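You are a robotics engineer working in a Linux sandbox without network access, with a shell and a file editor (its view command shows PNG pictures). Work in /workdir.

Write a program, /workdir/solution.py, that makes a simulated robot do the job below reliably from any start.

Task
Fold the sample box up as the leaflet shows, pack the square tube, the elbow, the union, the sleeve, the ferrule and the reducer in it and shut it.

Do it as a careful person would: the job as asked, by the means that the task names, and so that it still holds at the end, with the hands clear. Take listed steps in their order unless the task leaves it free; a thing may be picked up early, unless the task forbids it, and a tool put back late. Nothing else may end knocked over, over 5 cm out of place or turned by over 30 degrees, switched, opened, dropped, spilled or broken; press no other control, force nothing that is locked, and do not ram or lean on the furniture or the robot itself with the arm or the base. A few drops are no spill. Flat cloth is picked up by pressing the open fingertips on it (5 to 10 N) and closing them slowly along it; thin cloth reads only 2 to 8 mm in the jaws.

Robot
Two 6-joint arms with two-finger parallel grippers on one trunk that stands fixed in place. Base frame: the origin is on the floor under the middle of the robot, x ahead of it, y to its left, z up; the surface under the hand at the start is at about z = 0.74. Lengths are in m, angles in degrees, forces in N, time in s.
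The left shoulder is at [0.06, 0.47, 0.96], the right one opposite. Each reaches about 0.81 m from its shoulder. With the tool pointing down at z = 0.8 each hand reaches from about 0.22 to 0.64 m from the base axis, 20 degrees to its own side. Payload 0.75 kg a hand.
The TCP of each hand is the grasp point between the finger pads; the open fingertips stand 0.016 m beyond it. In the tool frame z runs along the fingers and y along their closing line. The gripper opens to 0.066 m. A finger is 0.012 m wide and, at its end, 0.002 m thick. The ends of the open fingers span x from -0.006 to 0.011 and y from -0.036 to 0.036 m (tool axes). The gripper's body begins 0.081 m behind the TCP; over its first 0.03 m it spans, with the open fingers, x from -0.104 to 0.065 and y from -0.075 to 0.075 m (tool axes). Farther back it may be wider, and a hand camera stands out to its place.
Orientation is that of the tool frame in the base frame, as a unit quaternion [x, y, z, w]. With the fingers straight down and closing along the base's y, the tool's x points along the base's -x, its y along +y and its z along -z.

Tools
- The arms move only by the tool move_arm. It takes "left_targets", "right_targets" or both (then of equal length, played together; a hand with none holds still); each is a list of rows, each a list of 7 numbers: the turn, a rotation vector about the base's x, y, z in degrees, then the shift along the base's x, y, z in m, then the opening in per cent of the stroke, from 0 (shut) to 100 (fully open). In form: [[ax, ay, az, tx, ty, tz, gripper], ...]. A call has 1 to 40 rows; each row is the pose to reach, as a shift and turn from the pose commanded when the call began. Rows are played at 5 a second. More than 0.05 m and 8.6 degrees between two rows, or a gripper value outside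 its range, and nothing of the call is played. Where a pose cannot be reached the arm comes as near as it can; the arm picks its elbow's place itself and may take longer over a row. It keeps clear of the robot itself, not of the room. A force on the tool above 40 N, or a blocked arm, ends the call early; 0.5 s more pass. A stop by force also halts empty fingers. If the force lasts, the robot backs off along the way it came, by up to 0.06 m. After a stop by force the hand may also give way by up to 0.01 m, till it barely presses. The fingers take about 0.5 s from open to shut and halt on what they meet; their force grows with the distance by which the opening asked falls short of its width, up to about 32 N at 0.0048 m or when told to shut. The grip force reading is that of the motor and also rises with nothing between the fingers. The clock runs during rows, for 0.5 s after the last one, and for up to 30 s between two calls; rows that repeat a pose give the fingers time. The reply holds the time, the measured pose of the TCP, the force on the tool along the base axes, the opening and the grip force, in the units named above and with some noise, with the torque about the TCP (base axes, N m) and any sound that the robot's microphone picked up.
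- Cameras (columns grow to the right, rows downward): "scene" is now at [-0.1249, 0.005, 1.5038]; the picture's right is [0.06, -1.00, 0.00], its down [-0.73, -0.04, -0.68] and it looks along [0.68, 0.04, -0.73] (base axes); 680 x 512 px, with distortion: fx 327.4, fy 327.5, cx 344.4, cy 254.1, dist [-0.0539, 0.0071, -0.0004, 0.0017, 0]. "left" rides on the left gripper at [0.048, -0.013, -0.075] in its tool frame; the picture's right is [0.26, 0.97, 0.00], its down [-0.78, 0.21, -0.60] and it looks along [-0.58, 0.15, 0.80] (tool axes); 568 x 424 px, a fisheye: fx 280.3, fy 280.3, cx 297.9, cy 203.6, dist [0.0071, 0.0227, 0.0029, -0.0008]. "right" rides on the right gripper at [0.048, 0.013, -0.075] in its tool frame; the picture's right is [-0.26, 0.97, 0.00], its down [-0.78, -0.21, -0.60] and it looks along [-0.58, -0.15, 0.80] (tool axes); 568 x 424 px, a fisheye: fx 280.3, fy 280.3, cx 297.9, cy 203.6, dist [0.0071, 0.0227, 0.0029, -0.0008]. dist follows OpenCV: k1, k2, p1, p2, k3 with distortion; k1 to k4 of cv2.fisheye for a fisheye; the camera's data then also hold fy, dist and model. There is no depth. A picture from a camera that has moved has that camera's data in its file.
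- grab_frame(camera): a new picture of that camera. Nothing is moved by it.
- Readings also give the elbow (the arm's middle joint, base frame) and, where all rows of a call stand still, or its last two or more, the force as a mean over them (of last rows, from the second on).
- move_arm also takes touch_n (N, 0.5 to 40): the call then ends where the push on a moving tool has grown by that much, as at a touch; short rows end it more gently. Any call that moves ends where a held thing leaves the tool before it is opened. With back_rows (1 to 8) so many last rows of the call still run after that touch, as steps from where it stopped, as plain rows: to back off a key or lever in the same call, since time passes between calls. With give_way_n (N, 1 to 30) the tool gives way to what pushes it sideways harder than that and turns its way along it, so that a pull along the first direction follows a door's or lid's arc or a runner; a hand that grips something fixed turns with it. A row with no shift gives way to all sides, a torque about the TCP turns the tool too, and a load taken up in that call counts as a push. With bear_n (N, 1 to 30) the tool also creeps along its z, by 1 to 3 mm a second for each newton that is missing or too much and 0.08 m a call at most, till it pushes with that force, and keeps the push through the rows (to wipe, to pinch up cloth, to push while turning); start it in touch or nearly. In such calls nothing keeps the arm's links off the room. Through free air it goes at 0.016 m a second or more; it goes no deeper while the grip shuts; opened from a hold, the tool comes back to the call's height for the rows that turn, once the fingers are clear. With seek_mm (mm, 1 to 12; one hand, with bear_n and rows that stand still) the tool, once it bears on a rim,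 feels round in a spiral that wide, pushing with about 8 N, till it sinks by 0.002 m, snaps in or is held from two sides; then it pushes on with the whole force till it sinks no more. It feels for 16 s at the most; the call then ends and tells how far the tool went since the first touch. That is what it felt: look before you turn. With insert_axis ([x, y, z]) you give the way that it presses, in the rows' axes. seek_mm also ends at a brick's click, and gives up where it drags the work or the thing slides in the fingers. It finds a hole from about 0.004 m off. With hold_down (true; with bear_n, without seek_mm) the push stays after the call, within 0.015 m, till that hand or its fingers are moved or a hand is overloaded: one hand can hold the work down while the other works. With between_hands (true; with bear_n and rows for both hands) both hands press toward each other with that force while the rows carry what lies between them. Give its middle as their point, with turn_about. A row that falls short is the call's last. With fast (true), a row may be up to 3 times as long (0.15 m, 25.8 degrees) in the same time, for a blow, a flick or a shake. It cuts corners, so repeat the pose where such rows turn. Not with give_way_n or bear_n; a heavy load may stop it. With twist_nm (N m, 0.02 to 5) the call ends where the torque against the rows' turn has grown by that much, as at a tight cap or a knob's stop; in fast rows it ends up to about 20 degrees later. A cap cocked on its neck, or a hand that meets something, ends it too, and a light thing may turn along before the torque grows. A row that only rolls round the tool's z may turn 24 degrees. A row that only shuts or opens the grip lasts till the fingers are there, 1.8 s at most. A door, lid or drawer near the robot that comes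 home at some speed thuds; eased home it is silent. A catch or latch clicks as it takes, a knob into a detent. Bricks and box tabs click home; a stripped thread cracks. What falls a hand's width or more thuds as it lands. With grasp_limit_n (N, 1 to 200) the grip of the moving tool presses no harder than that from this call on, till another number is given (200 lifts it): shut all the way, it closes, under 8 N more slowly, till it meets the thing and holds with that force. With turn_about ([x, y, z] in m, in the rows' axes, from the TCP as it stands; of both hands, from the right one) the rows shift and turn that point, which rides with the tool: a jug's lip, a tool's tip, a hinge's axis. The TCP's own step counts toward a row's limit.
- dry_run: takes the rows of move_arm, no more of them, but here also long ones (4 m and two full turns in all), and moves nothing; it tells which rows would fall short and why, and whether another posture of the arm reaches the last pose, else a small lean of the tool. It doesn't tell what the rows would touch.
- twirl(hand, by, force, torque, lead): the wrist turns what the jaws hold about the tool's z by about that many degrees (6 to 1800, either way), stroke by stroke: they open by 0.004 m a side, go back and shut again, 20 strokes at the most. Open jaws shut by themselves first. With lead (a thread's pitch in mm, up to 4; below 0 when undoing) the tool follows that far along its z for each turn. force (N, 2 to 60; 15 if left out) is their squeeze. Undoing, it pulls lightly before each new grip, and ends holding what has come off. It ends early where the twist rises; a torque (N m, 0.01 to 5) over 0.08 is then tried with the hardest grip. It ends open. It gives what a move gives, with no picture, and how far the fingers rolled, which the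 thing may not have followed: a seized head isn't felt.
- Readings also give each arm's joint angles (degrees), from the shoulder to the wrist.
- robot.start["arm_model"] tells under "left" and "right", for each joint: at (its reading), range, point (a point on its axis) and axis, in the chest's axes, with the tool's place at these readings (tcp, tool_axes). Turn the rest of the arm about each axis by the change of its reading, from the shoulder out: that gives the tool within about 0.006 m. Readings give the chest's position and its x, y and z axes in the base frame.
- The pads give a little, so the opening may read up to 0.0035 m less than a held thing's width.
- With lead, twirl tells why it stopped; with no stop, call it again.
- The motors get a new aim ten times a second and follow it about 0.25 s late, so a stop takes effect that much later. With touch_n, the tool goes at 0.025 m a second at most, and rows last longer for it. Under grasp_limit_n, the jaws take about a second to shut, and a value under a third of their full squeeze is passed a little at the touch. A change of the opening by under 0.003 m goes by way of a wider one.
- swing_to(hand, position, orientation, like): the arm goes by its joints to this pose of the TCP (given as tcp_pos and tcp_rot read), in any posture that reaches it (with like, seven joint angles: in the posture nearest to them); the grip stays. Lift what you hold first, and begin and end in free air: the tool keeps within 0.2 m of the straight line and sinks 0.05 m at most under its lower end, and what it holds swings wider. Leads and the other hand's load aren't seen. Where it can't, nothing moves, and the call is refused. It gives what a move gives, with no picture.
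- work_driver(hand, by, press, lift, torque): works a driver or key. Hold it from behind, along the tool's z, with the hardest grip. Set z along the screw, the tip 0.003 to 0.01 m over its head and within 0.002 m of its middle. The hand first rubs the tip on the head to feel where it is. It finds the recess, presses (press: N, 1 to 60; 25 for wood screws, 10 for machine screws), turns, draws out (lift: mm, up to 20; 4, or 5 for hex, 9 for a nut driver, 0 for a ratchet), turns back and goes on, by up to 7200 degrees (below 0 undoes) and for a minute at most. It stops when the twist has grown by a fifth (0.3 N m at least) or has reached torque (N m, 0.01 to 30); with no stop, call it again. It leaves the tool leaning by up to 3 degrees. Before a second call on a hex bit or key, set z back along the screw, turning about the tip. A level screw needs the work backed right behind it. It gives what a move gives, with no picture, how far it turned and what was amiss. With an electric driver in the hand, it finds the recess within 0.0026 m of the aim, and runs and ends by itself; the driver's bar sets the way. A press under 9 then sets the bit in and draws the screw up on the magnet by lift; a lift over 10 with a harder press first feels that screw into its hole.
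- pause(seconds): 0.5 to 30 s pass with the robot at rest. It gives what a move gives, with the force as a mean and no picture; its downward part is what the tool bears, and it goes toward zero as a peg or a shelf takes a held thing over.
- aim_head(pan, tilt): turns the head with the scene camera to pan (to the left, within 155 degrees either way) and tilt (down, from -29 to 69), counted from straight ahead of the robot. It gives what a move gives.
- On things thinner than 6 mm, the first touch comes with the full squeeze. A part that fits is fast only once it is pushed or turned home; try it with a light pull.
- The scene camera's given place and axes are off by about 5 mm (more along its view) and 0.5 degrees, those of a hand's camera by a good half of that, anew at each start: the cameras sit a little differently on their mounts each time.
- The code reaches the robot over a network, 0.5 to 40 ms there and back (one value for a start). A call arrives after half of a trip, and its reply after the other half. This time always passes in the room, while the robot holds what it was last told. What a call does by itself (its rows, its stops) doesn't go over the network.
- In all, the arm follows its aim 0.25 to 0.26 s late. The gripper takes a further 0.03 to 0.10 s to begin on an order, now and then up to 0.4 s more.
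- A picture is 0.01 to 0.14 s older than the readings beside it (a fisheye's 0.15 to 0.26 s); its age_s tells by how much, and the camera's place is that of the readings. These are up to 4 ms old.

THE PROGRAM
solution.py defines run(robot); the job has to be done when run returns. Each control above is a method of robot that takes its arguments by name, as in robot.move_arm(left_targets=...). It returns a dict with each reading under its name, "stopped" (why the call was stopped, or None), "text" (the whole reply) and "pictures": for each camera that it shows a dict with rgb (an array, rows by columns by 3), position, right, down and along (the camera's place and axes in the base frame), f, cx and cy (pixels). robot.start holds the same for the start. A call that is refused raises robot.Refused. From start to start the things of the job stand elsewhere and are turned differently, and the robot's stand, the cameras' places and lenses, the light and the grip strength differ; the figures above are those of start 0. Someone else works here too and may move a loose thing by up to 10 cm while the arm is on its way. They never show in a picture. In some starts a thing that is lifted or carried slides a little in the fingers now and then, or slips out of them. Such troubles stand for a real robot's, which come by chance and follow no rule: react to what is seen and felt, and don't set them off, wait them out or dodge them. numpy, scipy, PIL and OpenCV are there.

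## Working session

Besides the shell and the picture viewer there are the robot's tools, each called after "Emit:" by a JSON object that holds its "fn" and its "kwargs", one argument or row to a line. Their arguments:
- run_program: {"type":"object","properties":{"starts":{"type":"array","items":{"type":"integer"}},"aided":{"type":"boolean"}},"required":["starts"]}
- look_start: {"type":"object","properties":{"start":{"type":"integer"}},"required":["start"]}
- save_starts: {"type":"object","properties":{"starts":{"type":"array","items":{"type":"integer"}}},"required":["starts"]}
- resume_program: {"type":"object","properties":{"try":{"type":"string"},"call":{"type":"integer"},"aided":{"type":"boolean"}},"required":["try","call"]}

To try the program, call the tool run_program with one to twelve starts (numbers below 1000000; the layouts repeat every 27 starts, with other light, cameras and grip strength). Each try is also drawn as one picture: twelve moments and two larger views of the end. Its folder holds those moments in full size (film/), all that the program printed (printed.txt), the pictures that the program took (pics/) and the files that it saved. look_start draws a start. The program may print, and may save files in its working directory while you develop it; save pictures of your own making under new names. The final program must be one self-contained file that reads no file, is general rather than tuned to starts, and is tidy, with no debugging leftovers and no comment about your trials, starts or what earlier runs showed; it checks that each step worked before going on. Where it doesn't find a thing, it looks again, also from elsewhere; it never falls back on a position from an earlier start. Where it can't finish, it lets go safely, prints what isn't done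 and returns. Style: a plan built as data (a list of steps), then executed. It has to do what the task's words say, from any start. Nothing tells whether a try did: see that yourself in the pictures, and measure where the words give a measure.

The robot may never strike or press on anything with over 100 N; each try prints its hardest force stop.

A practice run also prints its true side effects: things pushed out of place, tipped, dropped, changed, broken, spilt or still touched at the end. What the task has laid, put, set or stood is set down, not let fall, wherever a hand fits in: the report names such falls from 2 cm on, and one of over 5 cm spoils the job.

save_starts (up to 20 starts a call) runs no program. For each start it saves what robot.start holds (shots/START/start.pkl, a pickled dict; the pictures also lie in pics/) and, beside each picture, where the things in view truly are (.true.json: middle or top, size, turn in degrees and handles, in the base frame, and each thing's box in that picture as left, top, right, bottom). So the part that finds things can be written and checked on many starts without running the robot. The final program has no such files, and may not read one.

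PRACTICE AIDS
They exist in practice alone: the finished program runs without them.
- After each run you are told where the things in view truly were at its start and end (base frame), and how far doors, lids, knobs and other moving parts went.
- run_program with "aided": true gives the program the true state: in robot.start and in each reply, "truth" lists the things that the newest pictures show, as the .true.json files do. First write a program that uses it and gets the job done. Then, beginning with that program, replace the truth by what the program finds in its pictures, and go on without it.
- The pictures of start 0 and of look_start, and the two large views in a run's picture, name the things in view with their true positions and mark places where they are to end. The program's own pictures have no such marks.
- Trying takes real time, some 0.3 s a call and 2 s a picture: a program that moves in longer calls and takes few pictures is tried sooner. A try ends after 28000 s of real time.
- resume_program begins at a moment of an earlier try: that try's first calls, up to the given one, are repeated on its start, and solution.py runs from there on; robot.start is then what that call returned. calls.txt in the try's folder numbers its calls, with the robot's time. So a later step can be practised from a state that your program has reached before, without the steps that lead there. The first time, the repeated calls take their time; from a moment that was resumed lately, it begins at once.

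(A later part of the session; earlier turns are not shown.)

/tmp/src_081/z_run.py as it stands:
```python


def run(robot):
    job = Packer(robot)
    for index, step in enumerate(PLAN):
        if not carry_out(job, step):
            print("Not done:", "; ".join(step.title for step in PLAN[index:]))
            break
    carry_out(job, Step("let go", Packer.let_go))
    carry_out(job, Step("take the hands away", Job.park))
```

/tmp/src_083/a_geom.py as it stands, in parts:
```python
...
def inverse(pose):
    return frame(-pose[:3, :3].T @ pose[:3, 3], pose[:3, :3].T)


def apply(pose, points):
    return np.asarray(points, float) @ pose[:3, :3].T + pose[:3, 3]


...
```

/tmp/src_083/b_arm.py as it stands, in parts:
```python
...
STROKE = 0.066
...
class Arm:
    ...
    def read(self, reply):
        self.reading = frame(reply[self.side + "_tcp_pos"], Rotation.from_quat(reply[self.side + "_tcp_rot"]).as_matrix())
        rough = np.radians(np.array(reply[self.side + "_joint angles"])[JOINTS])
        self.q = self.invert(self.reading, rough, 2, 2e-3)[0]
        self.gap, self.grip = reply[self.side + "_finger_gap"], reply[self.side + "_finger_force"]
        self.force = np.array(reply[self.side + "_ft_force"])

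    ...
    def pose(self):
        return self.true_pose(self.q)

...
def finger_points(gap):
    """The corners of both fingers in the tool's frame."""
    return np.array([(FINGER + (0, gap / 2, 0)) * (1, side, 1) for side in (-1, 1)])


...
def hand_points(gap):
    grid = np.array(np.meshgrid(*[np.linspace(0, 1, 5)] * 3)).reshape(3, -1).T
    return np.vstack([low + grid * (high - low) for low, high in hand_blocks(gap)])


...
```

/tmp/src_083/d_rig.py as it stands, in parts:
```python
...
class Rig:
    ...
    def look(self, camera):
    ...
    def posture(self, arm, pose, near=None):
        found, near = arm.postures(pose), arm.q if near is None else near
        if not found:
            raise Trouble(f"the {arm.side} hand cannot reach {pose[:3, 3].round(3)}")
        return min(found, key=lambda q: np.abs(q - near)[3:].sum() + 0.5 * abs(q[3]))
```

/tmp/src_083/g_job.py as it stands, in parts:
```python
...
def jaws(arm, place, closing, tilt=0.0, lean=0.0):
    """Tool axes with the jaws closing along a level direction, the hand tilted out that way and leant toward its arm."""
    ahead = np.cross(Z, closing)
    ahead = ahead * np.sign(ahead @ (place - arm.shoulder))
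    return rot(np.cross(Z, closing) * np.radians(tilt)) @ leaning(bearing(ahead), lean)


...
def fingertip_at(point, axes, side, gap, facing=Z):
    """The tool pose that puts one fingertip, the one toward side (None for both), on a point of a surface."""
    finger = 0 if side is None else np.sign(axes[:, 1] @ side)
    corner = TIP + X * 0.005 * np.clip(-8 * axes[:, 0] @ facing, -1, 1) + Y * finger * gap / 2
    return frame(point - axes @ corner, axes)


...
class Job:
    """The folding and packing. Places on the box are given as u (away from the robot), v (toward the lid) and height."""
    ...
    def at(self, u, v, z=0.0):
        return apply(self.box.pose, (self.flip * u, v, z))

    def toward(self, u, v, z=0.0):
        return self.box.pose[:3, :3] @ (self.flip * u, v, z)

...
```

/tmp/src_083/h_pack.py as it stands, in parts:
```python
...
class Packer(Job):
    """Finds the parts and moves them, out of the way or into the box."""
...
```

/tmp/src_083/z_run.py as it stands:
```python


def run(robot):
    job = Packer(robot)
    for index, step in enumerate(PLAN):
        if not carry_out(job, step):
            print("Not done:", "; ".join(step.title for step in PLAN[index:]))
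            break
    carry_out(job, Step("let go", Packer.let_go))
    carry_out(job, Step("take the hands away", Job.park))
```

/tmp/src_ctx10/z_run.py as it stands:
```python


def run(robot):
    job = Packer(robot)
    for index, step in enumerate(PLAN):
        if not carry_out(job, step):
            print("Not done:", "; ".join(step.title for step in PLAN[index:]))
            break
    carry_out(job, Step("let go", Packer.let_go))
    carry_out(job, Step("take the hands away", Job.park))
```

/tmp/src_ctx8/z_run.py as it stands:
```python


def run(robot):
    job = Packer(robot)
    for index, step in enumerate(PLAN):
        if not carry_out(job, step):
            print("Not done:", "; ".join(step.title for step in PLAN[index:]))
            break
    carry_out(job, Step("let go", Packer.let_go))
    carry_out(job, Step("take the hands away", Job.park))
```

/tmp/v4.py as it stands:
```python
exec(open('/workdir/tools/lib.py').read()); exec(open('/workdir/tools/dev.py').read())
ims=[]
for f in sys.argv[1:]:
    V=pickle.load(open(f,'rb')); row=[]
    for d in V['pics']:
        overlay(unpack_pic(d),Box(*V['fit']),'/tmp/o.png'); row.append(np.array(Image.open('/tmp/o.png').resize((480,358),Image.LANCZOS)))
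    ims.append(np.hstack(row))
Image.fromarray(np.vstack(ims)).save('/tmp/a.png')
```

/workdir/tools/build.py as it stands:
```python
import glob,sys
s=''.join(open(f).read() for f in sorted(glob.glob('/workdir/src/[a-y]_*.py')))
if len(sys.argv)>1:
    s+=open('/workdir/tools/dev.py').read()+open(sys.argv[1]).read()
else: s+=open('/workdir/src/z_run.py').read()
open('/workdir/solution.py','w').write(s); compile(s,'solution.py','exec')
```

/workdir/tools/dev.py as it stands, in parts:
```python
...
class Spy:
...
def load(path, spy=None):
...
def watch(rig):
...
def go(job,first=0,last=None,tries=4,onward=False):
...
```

Emit:
{"fn": "resume_program", "kwargs": {
  "try": "083_start9",
  "call": 319,
  "aided": true
}}

```text
start 9: the program crashed; ended at 637 s after 5 calls; force stops 2, the hardest at 40 N; side effects: none; picture: runs/084_start9/film.png
truly, at the start (base frame, m): sample box middle [0.415, 0.087, 0.741], turned 151.0 degrees; square tube middle [0.484, 0.297, 0.751], turned -168.0 degrees; sample box inside top [0.414, 0.086, 0.742], turned 151.0 degrees; elbow middle [0.502, 0.389, 0.752], turned -116.0 degrees; union middle [0.291, 0.39, 0.755], turned 6.0 degrees; sleeve middle [0.43, -0.368, 0.75], turned -90.0 degrees; ferrule middle [0.687, -0.41, 0.751], turned -78.0 degrees; reducer middle [0.362, -0.328, 0.755], turned -70.0 degrees; sample box right side middle [0.303, 0.15, 0.741], turned to 0.0 degrees (shut 90.0, open 0.0); sample box lid middle [0.317, -0.087, 0.741], turned to 0.0 degrees (shut 90.0, open 0.0); sample box right front ear middle [0.353, 0.238, 0.741], turned to -0.0 degrees (shut 90.0, open 0.0); sample box right back ear middle [0.254, 0.062, 0.741], turned to 0.0 degrees (shut 90.0, open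 0.0); sample box lid flap middle [0.271, -0.169, 0.741], turned to 0.0 degrees (shut 90.0, open 0.0); sample box right lid wing middle [0.212, -0.032, 0.741], turned to 0.0 degrees (shut 90.0, open 0.0); sample box front wall middle [0.465, 0.176, 0.741], turned to -0.0 degrees (shut 90.0, open 0.0); sample box back wall middle [0.365, -0.002, 0.741], turned to -0.0 degrees (shut 90.0, open 0.0)
truly, at the end (base frame, m): sample box middle [0.437, -0.079, 0.741], turned -179.0 degrees; square tube middle [0.397, 0.346, 0.75], turned 149.0 degrees; sample box inside top [0.437, -0.08, 0.742], turned -179.0 degrees; elbow middle [0.502, 0.389, 0.752], turned -116.0 degrees; union middle [0.291, 0.39, 0.755], turned 6.0 degrees; sleeve middle [0.446, -0.412, 0.75], turned -113.0 degrees; ferrule middle [0.687, -0.41, 0.751], turned -78.0 degrees; reducer middle [0.324, -0.395, 0.755], turned -71.0 degrees; sample box right back ear middle [0.31, -0.181, 0.744], turned to 0.1 degrees (shut 90.0, open 0.0); sample box back wall middle [0.438, -0.18, 0.741], turned to 0.0 degrees (shut 90.0, open 0.0); sample box right lid wing middle [0.321, -0.284, 0.741], turned to 0.1 degrees (shut 90.0, open 0.0); sample box right side middle [0.309, -0.08, 0.744], turned to 5.9 degrees (shut 90.0, open 0.0); sample box inner wall middle [0.434, 0.081, 0.742], turned to 0.3 degrees (shut 90.0, open 0.0); sample box lid middle [0.44, -0.278, 0.741], turned to -0.0 degrees (shut 90.0, open 0.0); sample box wall top middle [0.435, 0.053, 0.741], turned to 1.0 degrees (shut 90.0, open 0.0); sample box right front ear middle [0.308, 0.021, 0.744], turned to 0.3 degrees (shut 90.0, open 0.0)
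truly, parts that move: sample box right side turns from 90 (shut) to 0 (open) degrees: 0 at the start, 0 to 15.6 on the way, 5.9 at the end; sample box lid turns from 90 (shut) to 0 (open) degrees: 0 at the start, -0.3 to 0.2 on the way, -0 at the end; sample box right front ear turns from 90 (shut) to 0 (open) degrees: -0 at the start, -0 to 0.3 on the way, 0.3 at the end; sample box right back ear turns from 90 (shut) to 0 (open) degrees: 0 at the start, 0 to 0.1 on the way, 0.1 at the end; sample box lid flap turns from 90 (shut) to 0 (open) degrees: 0 at the start, 0 to 0.4 on the way, 0.4 at the end; sample box right lid wing turns from 90 (shut) to 0 (open) degrees: 0 at the start, 0 to 0.2 on the way, 0.1 at the end; sample box front wall turns from 90 (shut) to 0 (open) degrees: -0 at the start, -0.1 to 0.5 on the way, 0 at the end; sample box back wall turns from 90 (shut) to 0 (open) degrees: -0 at the start, -0.2 to 0.2 on the way, 0 at the end
Traceback (most recent call last):
  File "solution.py", line 2074, in run
    job.track(); job.probe('start')
    ~~~~~~~~~^^
  File "solution.py", line 1976, in track
    try: TRACK(job,folds,spans)
         ~~~~~^^^^^^^^^^^^^^^^^
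  File "solution.py", line 1243, in track
    raise Trouble("the box does not look as it should")
<run_path>.Trouble: the box does not look as it should
```

View /tmp/a.png

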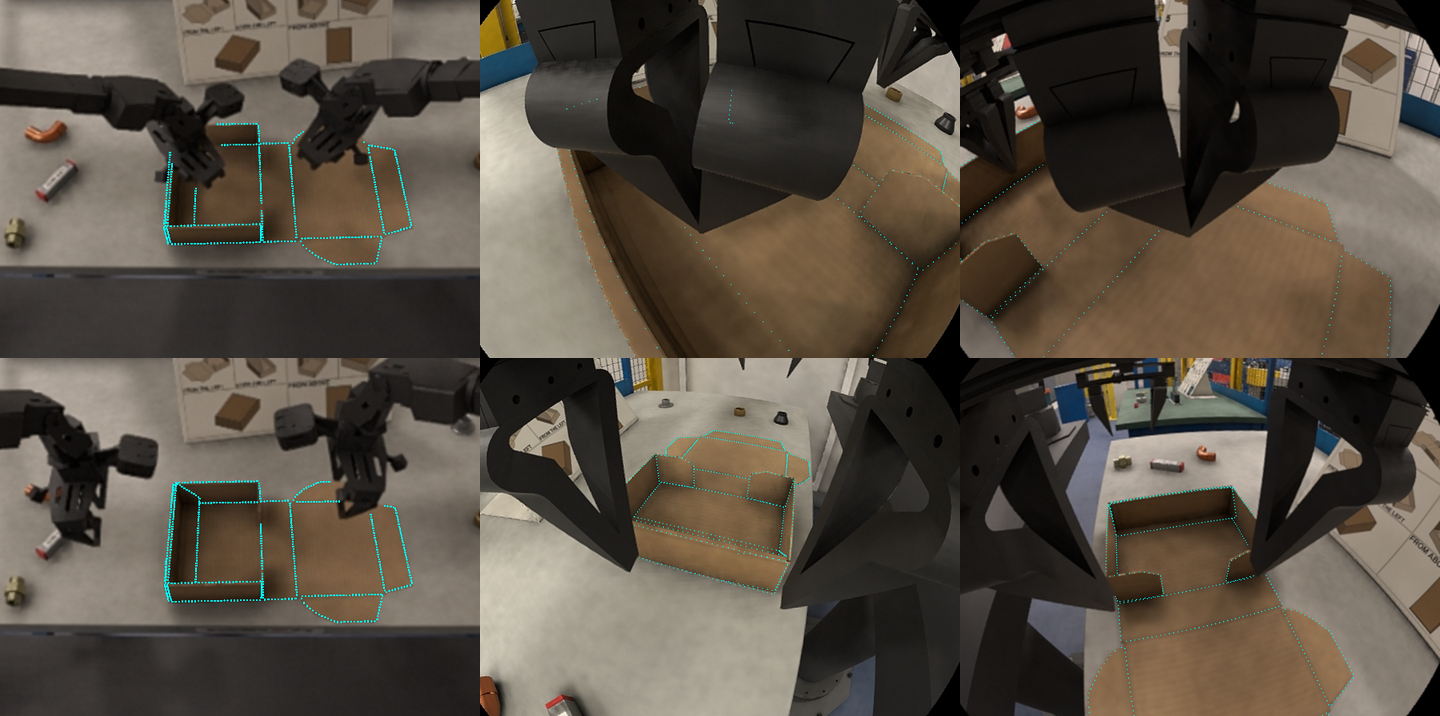

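```bash
cd /workdir; cat > exp/w.py <<'E'
def run(robot):
    spy=Spy(robot); job=Packer(spy); watch(job.rig)
    go(job,0,3,tries=2)
    f=Job.feel
    def feel2(job,arc,*a):
        f(job,arc,*a); job.rig.look(arc.arm.side); t=spy.truth; print('      wing',[round(v['now'],1) for k,v in t.items() if 'wing' in k and v['call']==spy.n],'pin',((job.front.pose-job.front.goal)[:3,3]*1000).round(1),file=open('feel.txt','a'))
    Job.feel=feel2
    go(job,12,13,tries=1)
E
python3 tools/build.py exp/w.py
```

```text
(no output)
```

Emit:
{"fn": "run_program", "kwargs": {
  "starts": [9,1,8],
  "aided": true
}}

```text
start 9: the program ran to its end; ended at 200 s after 140 calls; force stops 0; side effects: none; picture: runs/085_start9/film.png
truly, at the start (base frame, m): sample box middle [0.415, 0.087, 0.741], turned 151.0 degrees; square tube middle [0.484, 0.297, 0.751], turned -168.0 degrees; sample box inside top [0.414, 0.086, 0.742], turned 151.0 degrees; elbow middle [0.502, 0.389, 0.752], turned -116.0 degrees; union middle [0.291, 0.39, 0.755], turned 6.0 degrees; sleeve middle [0.43, -0.368, 0.75], turned -90.0 degrees; ferrule middle [0.687, -0.41, 0.751], turned -78.0 degrees; reducer middle [0.362, -0.328, 0.755], turned -70.0 degrees; sample box right side middle [0.303, 0.15, 0.741], turned to 0.0 degrees (shut 90.0, open 0.0); sample box lid middle [0.317, -0.087, 0.741], turned to 0.0 degrees (shut 90.0, open 0.0); sample box right front ear middle [0.353, 0.238, 0.741], turned to -0.0 degrees (shut 90.0, open 0.0); sample box right back ear middle [0.254, 0.062, 0.741], turned to 0.0 degrees (shut 90.0, open 0.0); sample box lid flap middle [0.271, -0.169, 0.741], turned to 0.0 degrees (shut 90.0, open 0.0); sample box right lid wing middle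 [0.212, -0.032, 0.741], turned to 0.0 degrees (shut 90.0, open 0.0); sample box front wall middle [0.465, 0.176, 0.741], turned to -0.0 degrees (shut 90.0, open 0.0); sample box back wall middle [0.365, -0.002, 0.741], turned to -0.0 degrees (shut 90.0, open 0.0)
truly, at the end (base frame, m): sample box middle [0.392, 0.078, 0.741], turned 173.0 degrees; square tube middle [0.399, 0.346, 0.75], turned 148.0 degrees; sample box inside top [0.392, 0.076, 0.742], turned 173.0 degrees; elbow middle [0.502, 0.389, 0.752], turned -116.0 degrees; union middle [0.291, 0.39, 0.755], turned 6.0 degrees; sleeve middle [0.443, -0.394, 0.75], turned -105.0 degrees; ferrule middle [0.687, -0.41, 0.751], turned -78.0 degrees; reducer middle [0.324, -0.395, 0.755], turned -71.0 degrees; sample box lid flap middle [0.356, -0.214, 0.741], turned to 0.5 degrees (shut 90.0, open 0.0); sample box right front ear middle [0.278, 0.194, 0.741], turned to 0.1 degrees (shut 90.0, open 0.0); sample box inner wall middle [0.412, 0.236, 0.741], turned to 0.1 degrees (shut 90.0, open 0.0); sample box wall top middle [0.408, 0.208, 0.741], turned to -0.0 degrees (shut 90.0, open 0.0); sample box front wall middle [0.405, 0.179, 0.741], turned to 0.0 degrees (shut 90.0, open 0.0); sample box lid middle [0.367, -0.121, 0.741], turned to 0.0 degrees (shut 90.0, open 0.0); sample box left lid wing middle [0.463, -0.136, 0.762], turned to 92.2 degrees (shut 90.0, open 0.0); sample box right lid wing middle [0.249, -0.11, 0.741], turned to 0.5 degrees (shut 90.0, open 0.0)
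truly, parts that move: sample box right side turns from 90 (shut) to 0 (open) degrees: 0 at the start, 0 to 0 on the way, 0 at the end; sample box lid turns from 90 (shut) to 0 (open) degrees: 0 at the start, 0 to 0.2 on the way, 0 at the end; sample box right front ear turns from 90 (shut) to 0 (open) degrees: -0 at the start, -0 to 0.1 on the way, 0.1 at the end; sample box right back ear turns from 90 (shut) to 0 (open) degrees: 0 at the start, 0 to 0.1 on the way, 0.1 at the end; sample box lid flap turns from 90 (shut) to 0 (open) degrees: 0 at the start, 0 to 0.5 on the way, 0.5 at the end; sample box right lid wing turns from 90 (shut) to 0 (open) degrees: 0 at the start, 0 to 0.5 on the way, 0.5 at the end; sample box front wall turns from 90 (shut) to 0 (open) degrees: -0 at the start, -0.1 to -0 on the way, 0 at the end; sample box back wall turns from 90 (shut) to 0 (open) degrees: -0 at the start, -0.1 to -0 on the way, -0.1 at the end
DONE t 97.5
DONE t 200.0

start 1: the program ran to its end; ended at 181 s after 125 calls; force stops 0; side effects: none; picture: runs/085_start1/film.png
truly, at the start (base frame, m): sample box middle [0.44, 0.082, 0.741], turned 152.0 degrees; square tube middle [0.676, 0.375, 0.75], turned 108.0 degrees; sample box inside top [0.439, 0.081, 0.742], turned 152.0 degrees; elbow middle [0.336, 0.414, 0.752], turned -100.0 degrees; union middle [0.562, 0.482, 0.755], turned 177.0 degrees; sleeve middle [0.266, -0.405, 0.75], turned 170.0 degrees; ferrule middle [0.557, -0.271, 0.751], turned 167.0 degrees; reducer middle [0.464, -0.294, 0.755], turned 86.0 degrees; sample box lid middle [0.347, -0.094, 0.741], turned to 0.0 degrees (shut 90.0, open 0.0); sample box lid flap middle [0.303, -0.178, 0.741], turned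 to -0.0 degrees (shut 90.0, open 0.0); sample box back wall middle [0.393, -0.008, 0.741], turned to -0.0 degrees (shut 90.0, open 0.0); sample box right lid wing middle [0.241, -0.043, 0.741], turned to 0.0 degrees (shut 90.0, open 0.0); sample box left lid wing middle [0.45, -0.153, 0.741], turned to 0.0 degrees (shut 90.0, open 0.0); sample box right back ear middle [0.28, 0.052, 0.741], turned to 0.0 degrees (shut 90.0, open 0.0); sample box left back ear middle [0.506, -0.066, 0.741], turned to 0.0 degrees (shut 90.0, open 0.0); sample box right side middle [0.327, 0.142, 0.741], turned to 0.0 degrees (shut 90.0, open 0.0)
truly, at the end (base frame, m): sample box middle [0.39, 0.075, 0.741], turned 172.0 degrees; square tube middle [0.676, 0.375, 0.75], turned 108.0 degrees; sample box inside top [0.39, 0.074, 0.742], turned 172.0 degrees; elbow middle [0.336, 0.414, 0.752], turned -100.0 degrees; union middle [0.562, 0.482, 0.755], turned 177.0 degrees; sleeve middle [0.266, -0.405, 0.75], turned 170.0 degrees; ferrule middle [0.561, -0.401, 0.751], turned 151.0 degrees; reducer middle [0.457, -0.379, 0.755], turned 56.0 degrees; sample box lid flap middle [0.35, -0.216, 0.741], turned to 0.4 degrees (shut 90.0, open 0.0); sample box right front ear middle [0.277, 0.193, 0.741], turned to 0.0 degrees (shut 90.0, open 0.0); sample box inner wall middle [0.412, 0.234, 0.741], turned to 0.1 degrees (shut 90.0, open 0.0); sample box wall top middle [0.408, 0.205, 0.741], turned to -0.1 degrees (shut 90.0, open 0.0); sample box front wall middle [0.404, 0.176, 0.741], turned to -0.0 degrees (shut 90.0, open 0.0); sample box lid middle [0.363, -0.123, 0.741], turned to 0.0 degrees (shut 90.0, open 0.0); sample box left lid wing middle [0.458, -0.14, 0.762], turned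 to 91.9 degrees (shut 90.0, open 0.0); sample box right lid wing middle [0.245, -0.11, 0.741], turned to 0.9 degrees (shut 90.0, open 0.0)
truly, parts that move: sample box lid turns from 90 (shut) to 0 (open) degrees: 0 at the start, 0 to 0.3 on the way, 0 at the end; sample box lid flap turns from 90 (shut) to 0 (open) degrees: -0 at the start, -0 to 0.4 on the way, 0.4 at the end; sample box back wall turns from 90 (shut) to 0 (open) degrees: -0 at the start, -0.3 to -0 on the way, -0.1 at the end; sample box right lid wing turns from 90 (shut) to 0 (open) degrees: 0 at the start, 0 to 0.9 on the way, 0.9 at the end; sample box left lid wing turns from 90 (shut) to 0 (open) degrees: 0 at the start, 0 to 172 on the way, 91.9 at the end; sample box right back ear turns from 90 (shut) to 0 (open) degrees: 0 at the start, 0 to 0 on the way, 0 at the end; sample box left back ear turns from 90 (shut) to 0 (open) degrees: 0 at the start, 0 to 0 on the way, 0 at the end; sample box right side turns from 90 (shut) to 0 (open) degrees: 0 at the start, 0 to 0 on the way, 0 at the end
DONE t 82.5
DONE t 180.8

start 8: the program ran to its end; ended at 207 s after 127 calls; force stops 0; side effects: none; picture: runs/085_start8/film.png
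truly, at the start (base frame, m): sample box middle [0.429, 0.031, 0.741], turned 175.0 degrees; square tube middle [0.294, 0.31, 0.75], turned 0.0 degrees; sample box inside top [0.429, 0.029, 0.742], turned 175.0 degrees; elbow middle [0.42, 0.313, 0.752], turned -93.0 degrees; union middle [0.554, 0.246, 0.755], turned 142.0 degrees; sleeve middle [0.282, -0.325, 0.75], turned -101.0 degrees; ferrule middle [0.353, -0.358, 0.751], turned -85.0 degrees; reducer middle [0.647, -0.349, 0.755], turned 81.0 degrees; sample box lid middle [0.411, -0.168, 0.741], turned to 0.0 degrees (shut 90.0, open 0.0); sample box right lid wing middle [0.293, -0.161, 0.741], turned to 0.0 degrees (shut 90.0, open 0.0); sample box lid flap middle [0.403, -0.262, 0.741], turned to -0.0 degrees (shut 90.0, open 0.0); sample box back wall middle [0.42, -0.071, 0.741], turned to -0.0 degrees (shut 90.0, open 0.0); sample box right back ear middle [0.293, -0.058, 0.741], turned to 0.0 degrees (shut 90.0, open 0.0); sample box left lid wing middle [0.529, -0.183, 0.741], turned to 0.0 degrees (shut 90.0, open 0.0); sample box left back ear middle [0.547, -0.082, 0.741], turned to 0.0 degrees (shut 90.0, open 0.0); sample box right front ear middle [0.312, 0.143, 0.741], turned to -0.0 degrees (shut 90.0, open 0.0)
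truly, at the end (base frame, m): sample box middle [0.383, 0.082, 0.741], turned 175.0 degrees; square tube middle [0.297, 0.314, 0.75], turned 0.0 degrees; sample box inside top [0.383, 0.081, 0.742], turned 175.0 degrees; elbow middle [0.42, 0.379, 0.752], turned -105.0 degrees; union middle [0.563, 0.348, 0.755], turned 177.0 degrees; sleeve middle [0.296, -0.467, 0.75], turned -132.0 degrees; ferrule middle [0.376, -0.386, 0.751], turned -100.0 degrees; reducer middle [0.647, -0.349, 0.755], turned 81.0 degrees; sample box lid flap middle [0.356, -0.211, 0.741], turned to 0.5 degrees (shut 90.0, open 0.0); sample box inner wall middle [0.398, 0.241, 0.741], turned to 0.1 degrees (shut 90.0, open 0.0); sample box wall top middle [0.395, 0.212, 0.741], turned to -0.1 degrees (shut 90.0, open 0.0); sample box right front ear middle [0.265, 0.195, 0.741], turned to 0.0 degrees (shut 90.0, open 0.0); sample box front wall middle [0.392, 0.183, 0.741], turned to 0.0 degrees (shut 90.0, open 0.0); sample box lid middle [0.364, -0.117, 0.741], turned to 0.0 degrees (shut 90.0, open 0.0); sample box right lid wing middle [0.246, -0.11, 0.741], turned to 0.6 degrees (shut 90.0, open 0.0); sample box left lid wing middle [0.46, -0.13, 0.762], turned to 92.3 degrees (shut 90.0, open 0.0)
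truly, parts that move: sample box lid turns from 90 (shut) to 0 (open) degrees: 0 at the start, 0 to 0.1 on the way, 0 at the end; sample box right lid wing turns from 90 (shut) to 0 (open) degrees: 0 at the start, 0 to 0.6 on the way, 0.6 at the end; sample box lid flap turns from 90 (shut) to 0 (open) degrees: -0 at the start, -0 to 0.5 on the way, 0.5 at the end; sample box back wall turns from 90 (shut) to 0 (open) degrees: -0 at the start, -0.1 to -0 on the way, -0.1 at the end; sample box right back ear turns from 90 (shut) to 0 (open) degrees: 0 at the start, 0 to 0 on the way, 0 at the end; sample box left lid wing turns from 90 (shut) to 0 (open) degrees: 0 at the start, 0 to 172 on the way, 92.3 at the end; sample box left back ear turns from 90 (shut) to 0 (open) degrees: 0 at the start, 0 to 0 on the way, 0 at the end; sample box right front ear turns from 90 (shut) to 0 (open) degrees: -0 at the start, -0 to -0 on the way, 0 at the end
DONE t 132.9
DONE t 206.9
```

```bash
cd /workdir; for s in 9 1 8; do echo == $s; paste - - < runs/085_start$s/feel.txt | tr -s ' \t' ' '; done
```

```text
== 9
87 z -1.7 miss -2.5 -1.7 tip [-151.3 239.2 -2.5] g66 [-2. -3. 9.] wing [0.5, 0.2] pin [-3.2 -0. 1.7]
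89 z -0.1 miss -2.3 -0.1 tip [-151.5 239.1 -2.6] g65 [ 5. 3. 12.] wing [0.5, 0.2] pin [-3.2 -0. 1.6]
91 o -0.5 miss -0.5 1.9 tip [-143.2 236.3 -0.7] g66 [26. 10. -5.] wing [0.5, 1.8] pin [-3.5 -0.1 1.7]
93 o -0.8 miss -0.8 2.0 tip [-142.4 237.5 -0.7] g66 [25. 11. -5.] wing [0.5, 1.8] pin [-3.7 0. 1.7]
95 z -0.4 miss -2.4 -0.4 tip [-140. 240.9 1.8] g66 [24. 10. 1.] wing [0.5, 5.0] pin [-4.9 -0.4 1.8]
97 z -0.6 miss -2.8 -0.6 tip [-139.6 240.8 1.3] g66 [19. 7. 15.] wing [0.5, 4.9] pin [-5.1 -0.4 1.8]
99 z -2.5 miss -15.5 -2.5 tip [-125.5 241.3 6.4] g53 [14. 5. 7.] wing [0.5, 0.3] pin [-5.4 -0.4 1.6]
102 z 3.8 miss -1.7 3.8 tip [-150.7 238.9 -2.3] g64 [ 7. 5. 14.] wing [0.5, 0.3] pin [-5.4 -0.3 1.5]
104 z 0.3 miss -3.6 0.3 tip [-148.8 240.4 -2. ] g66 [17. 13. -4.] wing [0.5, 0.3] pin [-5.4 -0.4 1.6]
106 o -4.0 miss -4.0 0.3 tip [-138.4 237.6 -1.7] g66 [27. 10. -5.] wing [0.5, 0.4] pin [-5.6 -0.4 1.6]
108 o -1.7 miss -1.7 0.6 tip [-136.6 239.7 -1.4] g66 [26. 11. -5.] wing [0.5, 0.7] pin [-6.4 -0.7 1.7]
110 z -1.6 miss -1.1 -1.6 tip [-135.5 241.7 1.3] g66 [24. 9. 2.] wing [0.5, 4.7] pin [-7. -0.8 1.7]
112 z -0.0 miss -1.5 -0.0 tip [-135.2 241.8 1.2] g65 [15. 3. 19.] wing [0.5, 5.1] pin [-7.1 -0.8 1.7]
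114 z -2.5 miss -13.6 -2.5 tip [-121.6 243. 6.3] g54 [14. 4. 7.] wing [0.5, 0.5] pin [-7.6 -1.1 1.8]
117 z 3.5 miss -0.1 3.5 tip [-146.6 237.1 -2.6] g65 [ 6. 5. 14.] wing [0.5, 0.5] pin [-7.7 -1.1 1.8]
119 z 0.6 miss -2.0 0.6 tip [-144.6 238.9 -1.9] g66 [10. 8. -5.] wing [0.5, 0.5] pin [-7.6 -1.1 1.9]
121 o -3.0 miss -3.0 1.0 tip [-133.6 237.7 -0.9] g66 [24. 10. -5.] wing [0.5, 1.9] pin [-7.8 -1.2 1.9]
123 o -1.2 miss -1.2 2.1 tip [-132.5 238.5 0.2] g66 [26. 11. -4.] wing [0.5, 3.1] pin [-8.1 -1.3 1.9]
125 z -1.4 miss -2.4 -1.4 tip [-130. 243. 1.6] g66 [23. 10. -2.] wing [0.5, 5.0] pin [-9.3 -1.9 2. ]
127 z -0.4 miss -2.7 -0.4 tip [-129.7 243.3 1.2] g65 [21. 5. 16.] wing [0.5, 5.1] pin [-9.5 -1.8 1.9]
129 z 0.2 miss -2.7 0.2 tip [-128.3 243.6 9. ] g64 [24. 9. 3.] wing [0.5, 14.3] pin [-9.6 -1.9 2. ]
131 z -0.3 miss -4.1 -0.3 tip [-124.2 246.1 15.9] g58 [22. 4. 1.] wing [0.5, 22.9] pin [-10.3 -1.9 1.9]
== 1
72 z -2.0 miss -1.7 -2.0 tip [-152. 239.1 -2.8] g66 [-3. -2. 8.] wing [0.3, 0.2] pin [-0.6 2.2 0.1]
74 z 0.0 miss -1.7 0.0 tip [-152. 239.1 -2.8] g65 [-8. -6. 10.] wing [0.3, 0.2] pin [-0.6 2.3 0.1]
76 o -2.9 miss -2.9 0.1 tip [-140.9 239. -2.6] g66 [25. 9. -5.] wing [0.4, 0.2] pin [-1.9 2.1 0.3]
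78 o -1.0 miss -1.0 0.4 tip [-139.8 239.7 -2.3] g66 [24. 9. -6.] wing [0.4, 0.2] pin [-2.4 2. 0.1]
80 z -0.6 miss -1.2 -0.6 tip [-138.6 241.3 1.5] g66 [23. 9. 1.] wing [0.4, 5.2] pin [-3. 1.9 0.1]
82 z -0.5 miss -1.9 -0.5 tip [-137.9 241.5 1. ] g66 [ 3. -8. 15.] wing [0.4, 4.8] pin [-3.3 1.9 -0. ]
84 z -2.5 miss -15.5 -2.5 tip [-122.9 241.2 6. ] g53 [13. 4. 8.] wing [0.4, 0.3] pin [-3.5 2. -0. ]
87 z 3.5 miss -0.2 3.5 tip [-149.7 238.1 -2.9] g65 [ 6. 4. 15.] wing [0.4, 0.3] pin [-3.7 1.9 0.1]
89 z 0.3 miss -0.6 0.3 tip [-149.2 239.3 -2.6] g66 [ 4. 3. -5.] wing [0.4, 0.3] pin [-3.7 1.9 0.2]
91 o -3.3 miss -3.3 0.2 tip [-136.6 237.7 -2.4] g66 [23. 8. -5.] wing [0.4, 0.4] pin [-4.1 1.8 0.2]
93 o -1.3 miss -1.3 0.1 tip [-135.3 239.3 -2.5] g66 [24. 9. -6.] wing [0.4, 0.3] pin [-4.5 1.5 0.2]
95 z -0.7 miss -1.5 -0.7 tip [-133.9 241.3 1.5] g66 [22. 8. 1.] wing [0.4, 5.3] pin [-5.4 1.3 -0. ]
97 z -0.2 miss -1.8 -0.2 tip [-133.5 241.4 1.3] g66 [ 7. -4. 15.] wing [0.4, 5.2] pin [-5.6 1.3 0. ]
99 z -2.8 miss -15.1 -2.8 tip [-118.8 240.5 6.1] g54 [10. 3. 6.] wing [0.4, 0.7] pin [-5.5 1.4 -0.1]
102 z 3.5 miss -0.1 3.5 tip [-145.2 238.3 -2.9] g65 [-0. 2. 13.] wing [0.4, 0.7] pin [-5.6 1.4 -0.1]
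104 z 0.2 miss -1.6 0.2 tip [-143.7 239.3 -2.7] g66 [ 2. 3. -4.] wing [0.4, 0.7] pin [-5.6 1.4 -0. ]
106 o -3.5 miss -3.5 0.1 tip [-131.8 238.9 -2.6] g66 [25. 8. -6.] wing [0.4, 0.6] pin [-6. 1.4 0.1]
108 o -0.7 miss -0.7 0.3 tip [-131.1 240.3 -2.4] g66 [25. 9. -5.] wing [0.4, 0.6] pin [-6.5 1.2 0.1]
110 z -0.9 miss -0.9 -0.9 tip [-130.2 241.4 1.3] g66 [22. 9. 1.] wing [0.4, 5.5] pin [-7.1 0.8 0.2]
112 z -0.1 miss -1.0 -0.1 tip [-130.1 241.4 1.2] g66 [ 8. -3. 16.] wing [0.4, 5.5] pin [-7.2 0.8 0.2]
114 z 0.2 miss -1.6 0.2 tip [-128. 242.6 8.9] g65 [17. 3. 2.] wing [0.4, 14.8] pin [-7.5 0.6 0.2]
116 z 0.1 miss -1.8 0.1 tip [-125.1 243.6 16.3] g64 [19. 5. 3.] wing [0.4, 24.2] pin [-7.6 0.7 0.3]
== 8
87 z -0.8 miss -1.9 -0.8 tip [-151.8 239.1 -1.6] g65 [ 2. 2. 11.] wing [0.3, 0.4] pin [-2.3 2.2 0.4]
89 z 0.0 miss -1.8 0.0 tip [-152. 239. -1.6] g65 [-6. -4. 12.] wing [0.3, 0.4] pin [-2.3 2.2 0.3]
91 o -3.6 miss -3.6 1.0 tip [-140.2 238.3 -0.5] g66 [25. 9. -4.] wing [0.4, 1.1] pin [-3.4 2.1 0.1]
93 o -0.9 miss -0.9 1.0 tip [-139.3 239.4 -0.5] g66 [23. 8. -4.] wing [0.4, 1.4] pin [-3.9 2. 0.1]
95 z -0.6 miss -1.6 -0.6 tip [-137.7 241.7 2.7] g66 [20. 8. 1.] wing [0.4, 5.2] pin [-4.9 1.7 0.2]
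97 z -0.2 miss -2.2 -0.2 tip [-137. 242.1 2.5] g66 [ 8. -2. 12.] wing [0.4, 5.0] pin [-5.1 1.7 0.1]
99 z -0.6 miss -2.7 -0.6 tip [-135.2 243.2 9.4] g65 [21. 7. 2.] wing [0.4, 14.0] pin [-5.5 1.5 0.1]
101 z -3.2 miss -14.1 -3.2 tip [-121.1 242.4 13.5] g54 [ 6. -2. 6.] wing [0.4, 3.2] pin [-5.5 1.6 0.1]
104 z 4.7 miss -0.6 4.7 tip [-148.7 238.1 -1.5] g65 [-1. -0. 14.] wing [0.4, 3.2] pin [-5.4 1.8 0.1]
106 z -0.1 miss -0.8 -0.1 tip [-148.5 239.8 -1.7] g66 [13. 10. -4.] wing [0.4, 3.2] pin [-5.6 1.7 0.1]
108 o -3.7 miss -3.7 2.7 tip [-135.6 236.3 1.1] g66 [24. 10. -4.] wing [0.4, 5.9] pin [-5.8 1.7 0.1]
110 o -0.6 miss -0.6 3.0 tip [-135. 236.9 1.3] g66 [23. 10. -4.] wing [0.4, 6.4] pin [-6. 1.5 0.2]
112 z -0.6 miss -1.7 -0.6 tip [-133.3 240.1 2.6] g66 [20. 10. 1.] wing [0.4, 7.9] pin [-6.9 0.8 0.1]
114 z -0.0 miss -2.2 -0.0 tip [-132.8 240.3 2.6] g65 [22. 8. 15.] wing [0.4, 7.8] pin [-7. 0.8 -0. ]
116 z -0.3 miss -4.1 -0.3 tip [-129.5 242.8 9.8] g62 [14. 0. 1.] wing [0.4, 17.3] pin [-7.8 0.7 0.1]
118 z -1.2 miss -5.3 -1.2 tip [-125.6 245. 15.8] g55 [17. 1. 2.] wing [0.4, 24.9] pin [-8.8 0.3 0.1]
```

```bash
cd /workdir; python3 /tmp/v4.py runs/083_start6/view190.pkl runs/083_start6/view203.pkl; python3 - <<'E'
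import pickle,numpy as np
for r in ['083_start6/view190','083_start6/view203','083_start6/view214','083_start6/view231']:
    V=pickle.load(open(f'/workdir/runs/{r}.pkl','rb')); T=V['fit'][0]; print(r,(T[:2,3]*1000).round(),round(np.degrees(np.arctan2(T[1,0],T[0,0])),1),V['box']['centre'],V['box']['yaw'],{k:round(v) for k,v in V['truth'].items()})
E
```

```text
083_start6/view190 [410.  23.] 179.6 [0.409, 0.026, 0.741] -180.0 {'front': 0, 'top': 0, 'inner': 0, 'lid': 0, 'flap': 0, 'front ear+': 90, 'back ear+': 91, 'wing+': 0}
083_start6/view203 [410.  19.] 179.7 [0.408, 0.023, 0.741] -180.0 {'front': 1, 'top': 1, 'inner': 28, 'back': 0, 'lid': 0, 'front ear+': 90, 'back ear+': 91, 'wing+': 0}
083_start6/view214 [411.   1.] -179.7 [0.411, 0.005, 0.741] -179.0 {'front': 0, 'top': 1, 'inner': 40, 'back': 0, 'lid': 0, 'front ear+': 90, 'back ear+': 91, 'wing+': 0}
083_start6/view231 [409.  -0.] -179.8 [0.408, 0.003, 0.741] -179.0 {'front': 1, 'top': 1, 'inner': 40, 'lid': 0, 'flap': 0, 'front ear+': 90, 'back ear+': 91, 'wing+': 0}
```

View /tmp/a.png

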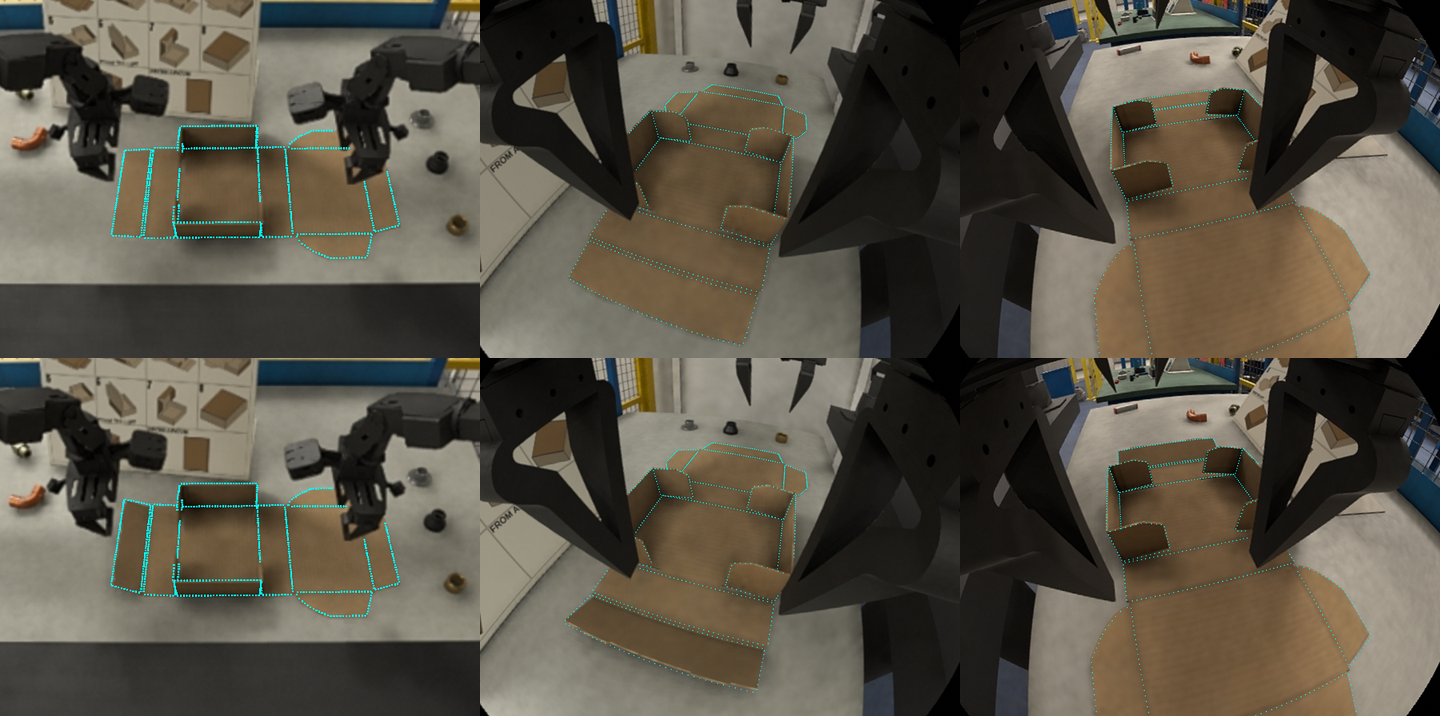

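```bash
cd /workdir; grep -n '^2 \|^16\|^17\|^18' runs/083_start4/log.txt | cut -c1-330; cat tools/lib.py; cat > /tmp/c.py <<'E'
exec(open('/workdir/tools/lib.py').read()); exec(open('/workdir/tools/dev.py').read())
for r in ('083_start6/s8_190','083_start3/s8_193'):
    import glob
    job=load(glob.glob('/workdir/runs/'+r.split('_')[0]+'_'+r.split('_')[1]+'_*.pkl')[0]); a=job.front
    print(job.box.pose[:2,3],a.side)
    for du in (0,-.008,-.012,-.016,-.02):
        for v in (-.21,-.165):
            near=job.toward(-1,0); tip=job.at(-0.084+du,v,.002); P=fingertip_at(tip,jaws(a,tip,near,50),near,STROKE)
            pts=apply(P,hand_points(STROKE)); d=np.hypot(np.maximum(pts[:,0]-.17,0),np.maximum(pts[:,2]-.83,0)).min()
            q=job.rig.posture(a,P); w=P[:3,3]-.2*P[:3,2]
            print(du,v,round(d*1000),np.degrees(q).round(),(w*1000).round())
    F=apply(inverse(job.box.pose)@P,finger_points(STROKE).reshape(-1,3)); print((F*1000).round()[[0,1,2,3,4,5,6,16,17,18,19,20,21,22]].tolist())
E
python3 /tmp/c.py
```

```text
3:2 56 (31 squ 0.97 d2 e1) g19 g19 (38 squ 1.01 d1 e1) (40 fer 1.08 d2 e4) g25 g25 (47 fer 1.12 d3 e4) (49 uni 1.52 d2 e1) g34 g34 (56 uni 1.46 d1 e1)
20:16 386 <386 squ 0.79 e4 elb 1.21 e5 uni 1.26 e4 sle 1.15 e4 fer 1.23 e5 red 1.59 e4>
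22:17 389 (388 squ 1.07 d3 e1)
23:17 409 [397 0.83 back 27/27] <399 squ 0.72 e2 elb 1.21 e5 uni 1.26 e4 sle 1.16 e4 fer 1.22 e5 red 1.59 e5> (401 squ 0.98 d2 e0) g19 g19 (409 squ 1.07 d3 e3)
24:18 420 (412 elb 1.32 d5 e5) g23 g23 (420 elb 0.83 d3 e1)
import glob,pickle,json,os,sys
from PIL import Image,ImageDraw
for f in sorted(glob.glob('/workdir/src/[a-y]_*.py')): exec(compile(open(f).read(),f,'exec'))
np.set_printoptions(precision=4,suppress=True,linewidth=200)
def loadpic(png):
    d=json.load(open(png[:-4]+'.json')); d['rgb']=np.array(Image.open(png).convert('RGB')); p=Picture(d); p.cast=p.table_cast(); return p
def truth(s):
    seen={}
    for c in ['scene','left','right']:
        for t in json.load(open(f'/workdir/shots/{s}/pics/000_{c}.true.json'))['things']: seen.setdefault(t['name'],t)
    return seen
def unpack_pic(d):
    rgb=cv2.imdecode(np.frombuffer(d['png'],np.uint8),1); P=d['pose']
    p=Picture(dict(rgb=rgb,right=P[:3,0],down=P[:3,1],along=P[:3,2],position=P[:3,3],f=d['focal'][0],fy=d['focal'][1],cx=d['centre'][0],cy=d['centre'][1],dist=d['dist'],model='fisheye' if d['fisheye'] else None))
    p.cast=d.get('cast') or p.table_cast()
    dark = p.light < np.percentile(p.light, 90) - 0.95
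    dark &= p.warmth < np.median(p.warmth[dark]) + 0.3
    p.hidden = cv2.dilate(cv2.morphologyEx(dark.astype(np.float32), cv2.MORPH_OPEN, np.ones((4, 4))), np.ones((5, 5)))
    return p
def true_pose(n,t):
    c=np.array(t['centre']); P=frame((c[0],c[1],TABLE))@turn(Z,t['yaw'])
    if n=='elbow': P=P@turn(Z,45)@frame((0,-.0105,0))
    return P
[0.4 0. ] left
0 -0.21 29 [  63.   28.  138.   72.  -43. -109.] [182. 231. 907.]
0 -0.165 29 [ 67.  31. 129. -98.  46.  62.] [182. 186. 907.]
-0.008 -0.21 21 [  65.   28.  138.   73.  -44. -108.] [174. 231. 907.]
-0.008 -0.165 21 [ 69.  30. 130. -97.  46.  63.] [174. 186. 907.]
-0.012 -0.21 17 [  66.   28.  139.   74.  -44. -108.] [170. 231. 907.]
-0.012 -0.165 17 [ 69.  30. 130. -96.  47.  63.] [170. 186. 907.]
-0.016 -0.21 13 [  66.   28.  139.   75.  -44. -108.] [166. 231. 907.]
-0.016 -0.165 13 [ 70.  30. 130. -96.  47.  64.] [166. 186. 907.]
-0.02 -0.21 9 [  67.   27.  139.   75.  -45. -107.] [162. 231. 907.]
-0.02 -0.165 9 [ 71.  30. 131. -95.  47.  64.] [162. 186. 907.]
[[104.0, -170.0, 2.0], [104.0, -160.0, 2.0], [163.0, -135.0, 43.0], [149.0, -179.0, 14.0], [106.0, -170.0, 0.0], [105.0, -160.0, 0.0], [149.0, -149.0, 14.0], [62.0, -170.0, 53.0], [61.0, -160.0, 52.0], [112.0, -135.0, 104.0], [81.0, -179.0, 95.0], [60.0, -170.0, 54.0], [60.0, -160.0, 54.0], [81.0, -149.0, 95.0]]
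[ 0.4 -0. ] right
0 -0.21 19 [  65.   28.  138.   78.  -47. -112.] [ 173. -227.  907.]
0 -0.165 21 [ 68.  31. 129. -93.  44.  60.] [ 174. -182.  907.]
-0.008 -0.21 11 [  67.   28.  139.   79.  -48. -111.] [ 165. -227.  907.]
-0.008 -0.165 13 [ 70.  31. 130. -92.  45.  60.] [ 166. -182.  907.]
-0.012 -0.21 8 [  67.   28.  139.   80.  -48. -111.] [ 161. -227.  907.]
-0.012 -0.165 9 [ 70.  30. 130. -91.  45.  60.] [ 162. -182.  907.]
-0.016 -0.21 4 [ 68.  28. 139. -99.  45.  69.] [ 157. -227.  907.]
-0.016 -0.165 5 [ 71.  30. 130. -91.  45.  61.] [ 158. -182.  907.]
-0.02 -0.21 0 [ 69.  28. 140. -99.  45.  69.] [ 153. -227.  907.]
-0.02 -0.165 1 [ 72.  30. 130. -90.  45.  61.] [ 154. -182.  907.]
[[-62.0, -170.0, 53.0], [-61.0, -160.0, 52.0], [-112.0, -135.0, 104.0], [-81.0, -178.0, 95.0], [-60.0, -170.0, 54.0], [-60.0, -160.0, 54.0], [-81.0, -149.0, 95.0], [-104.0, -170.0, 2.0], [-104.0, -160.0, 2.0], [-163.0, -135.0, 43.0], [-149.0, -178.0, 14.0], [-106.0, -170.0, 0.0], [-105.0, -160.0, 0.0], [-149.0, -149.0, 14.0]]
```

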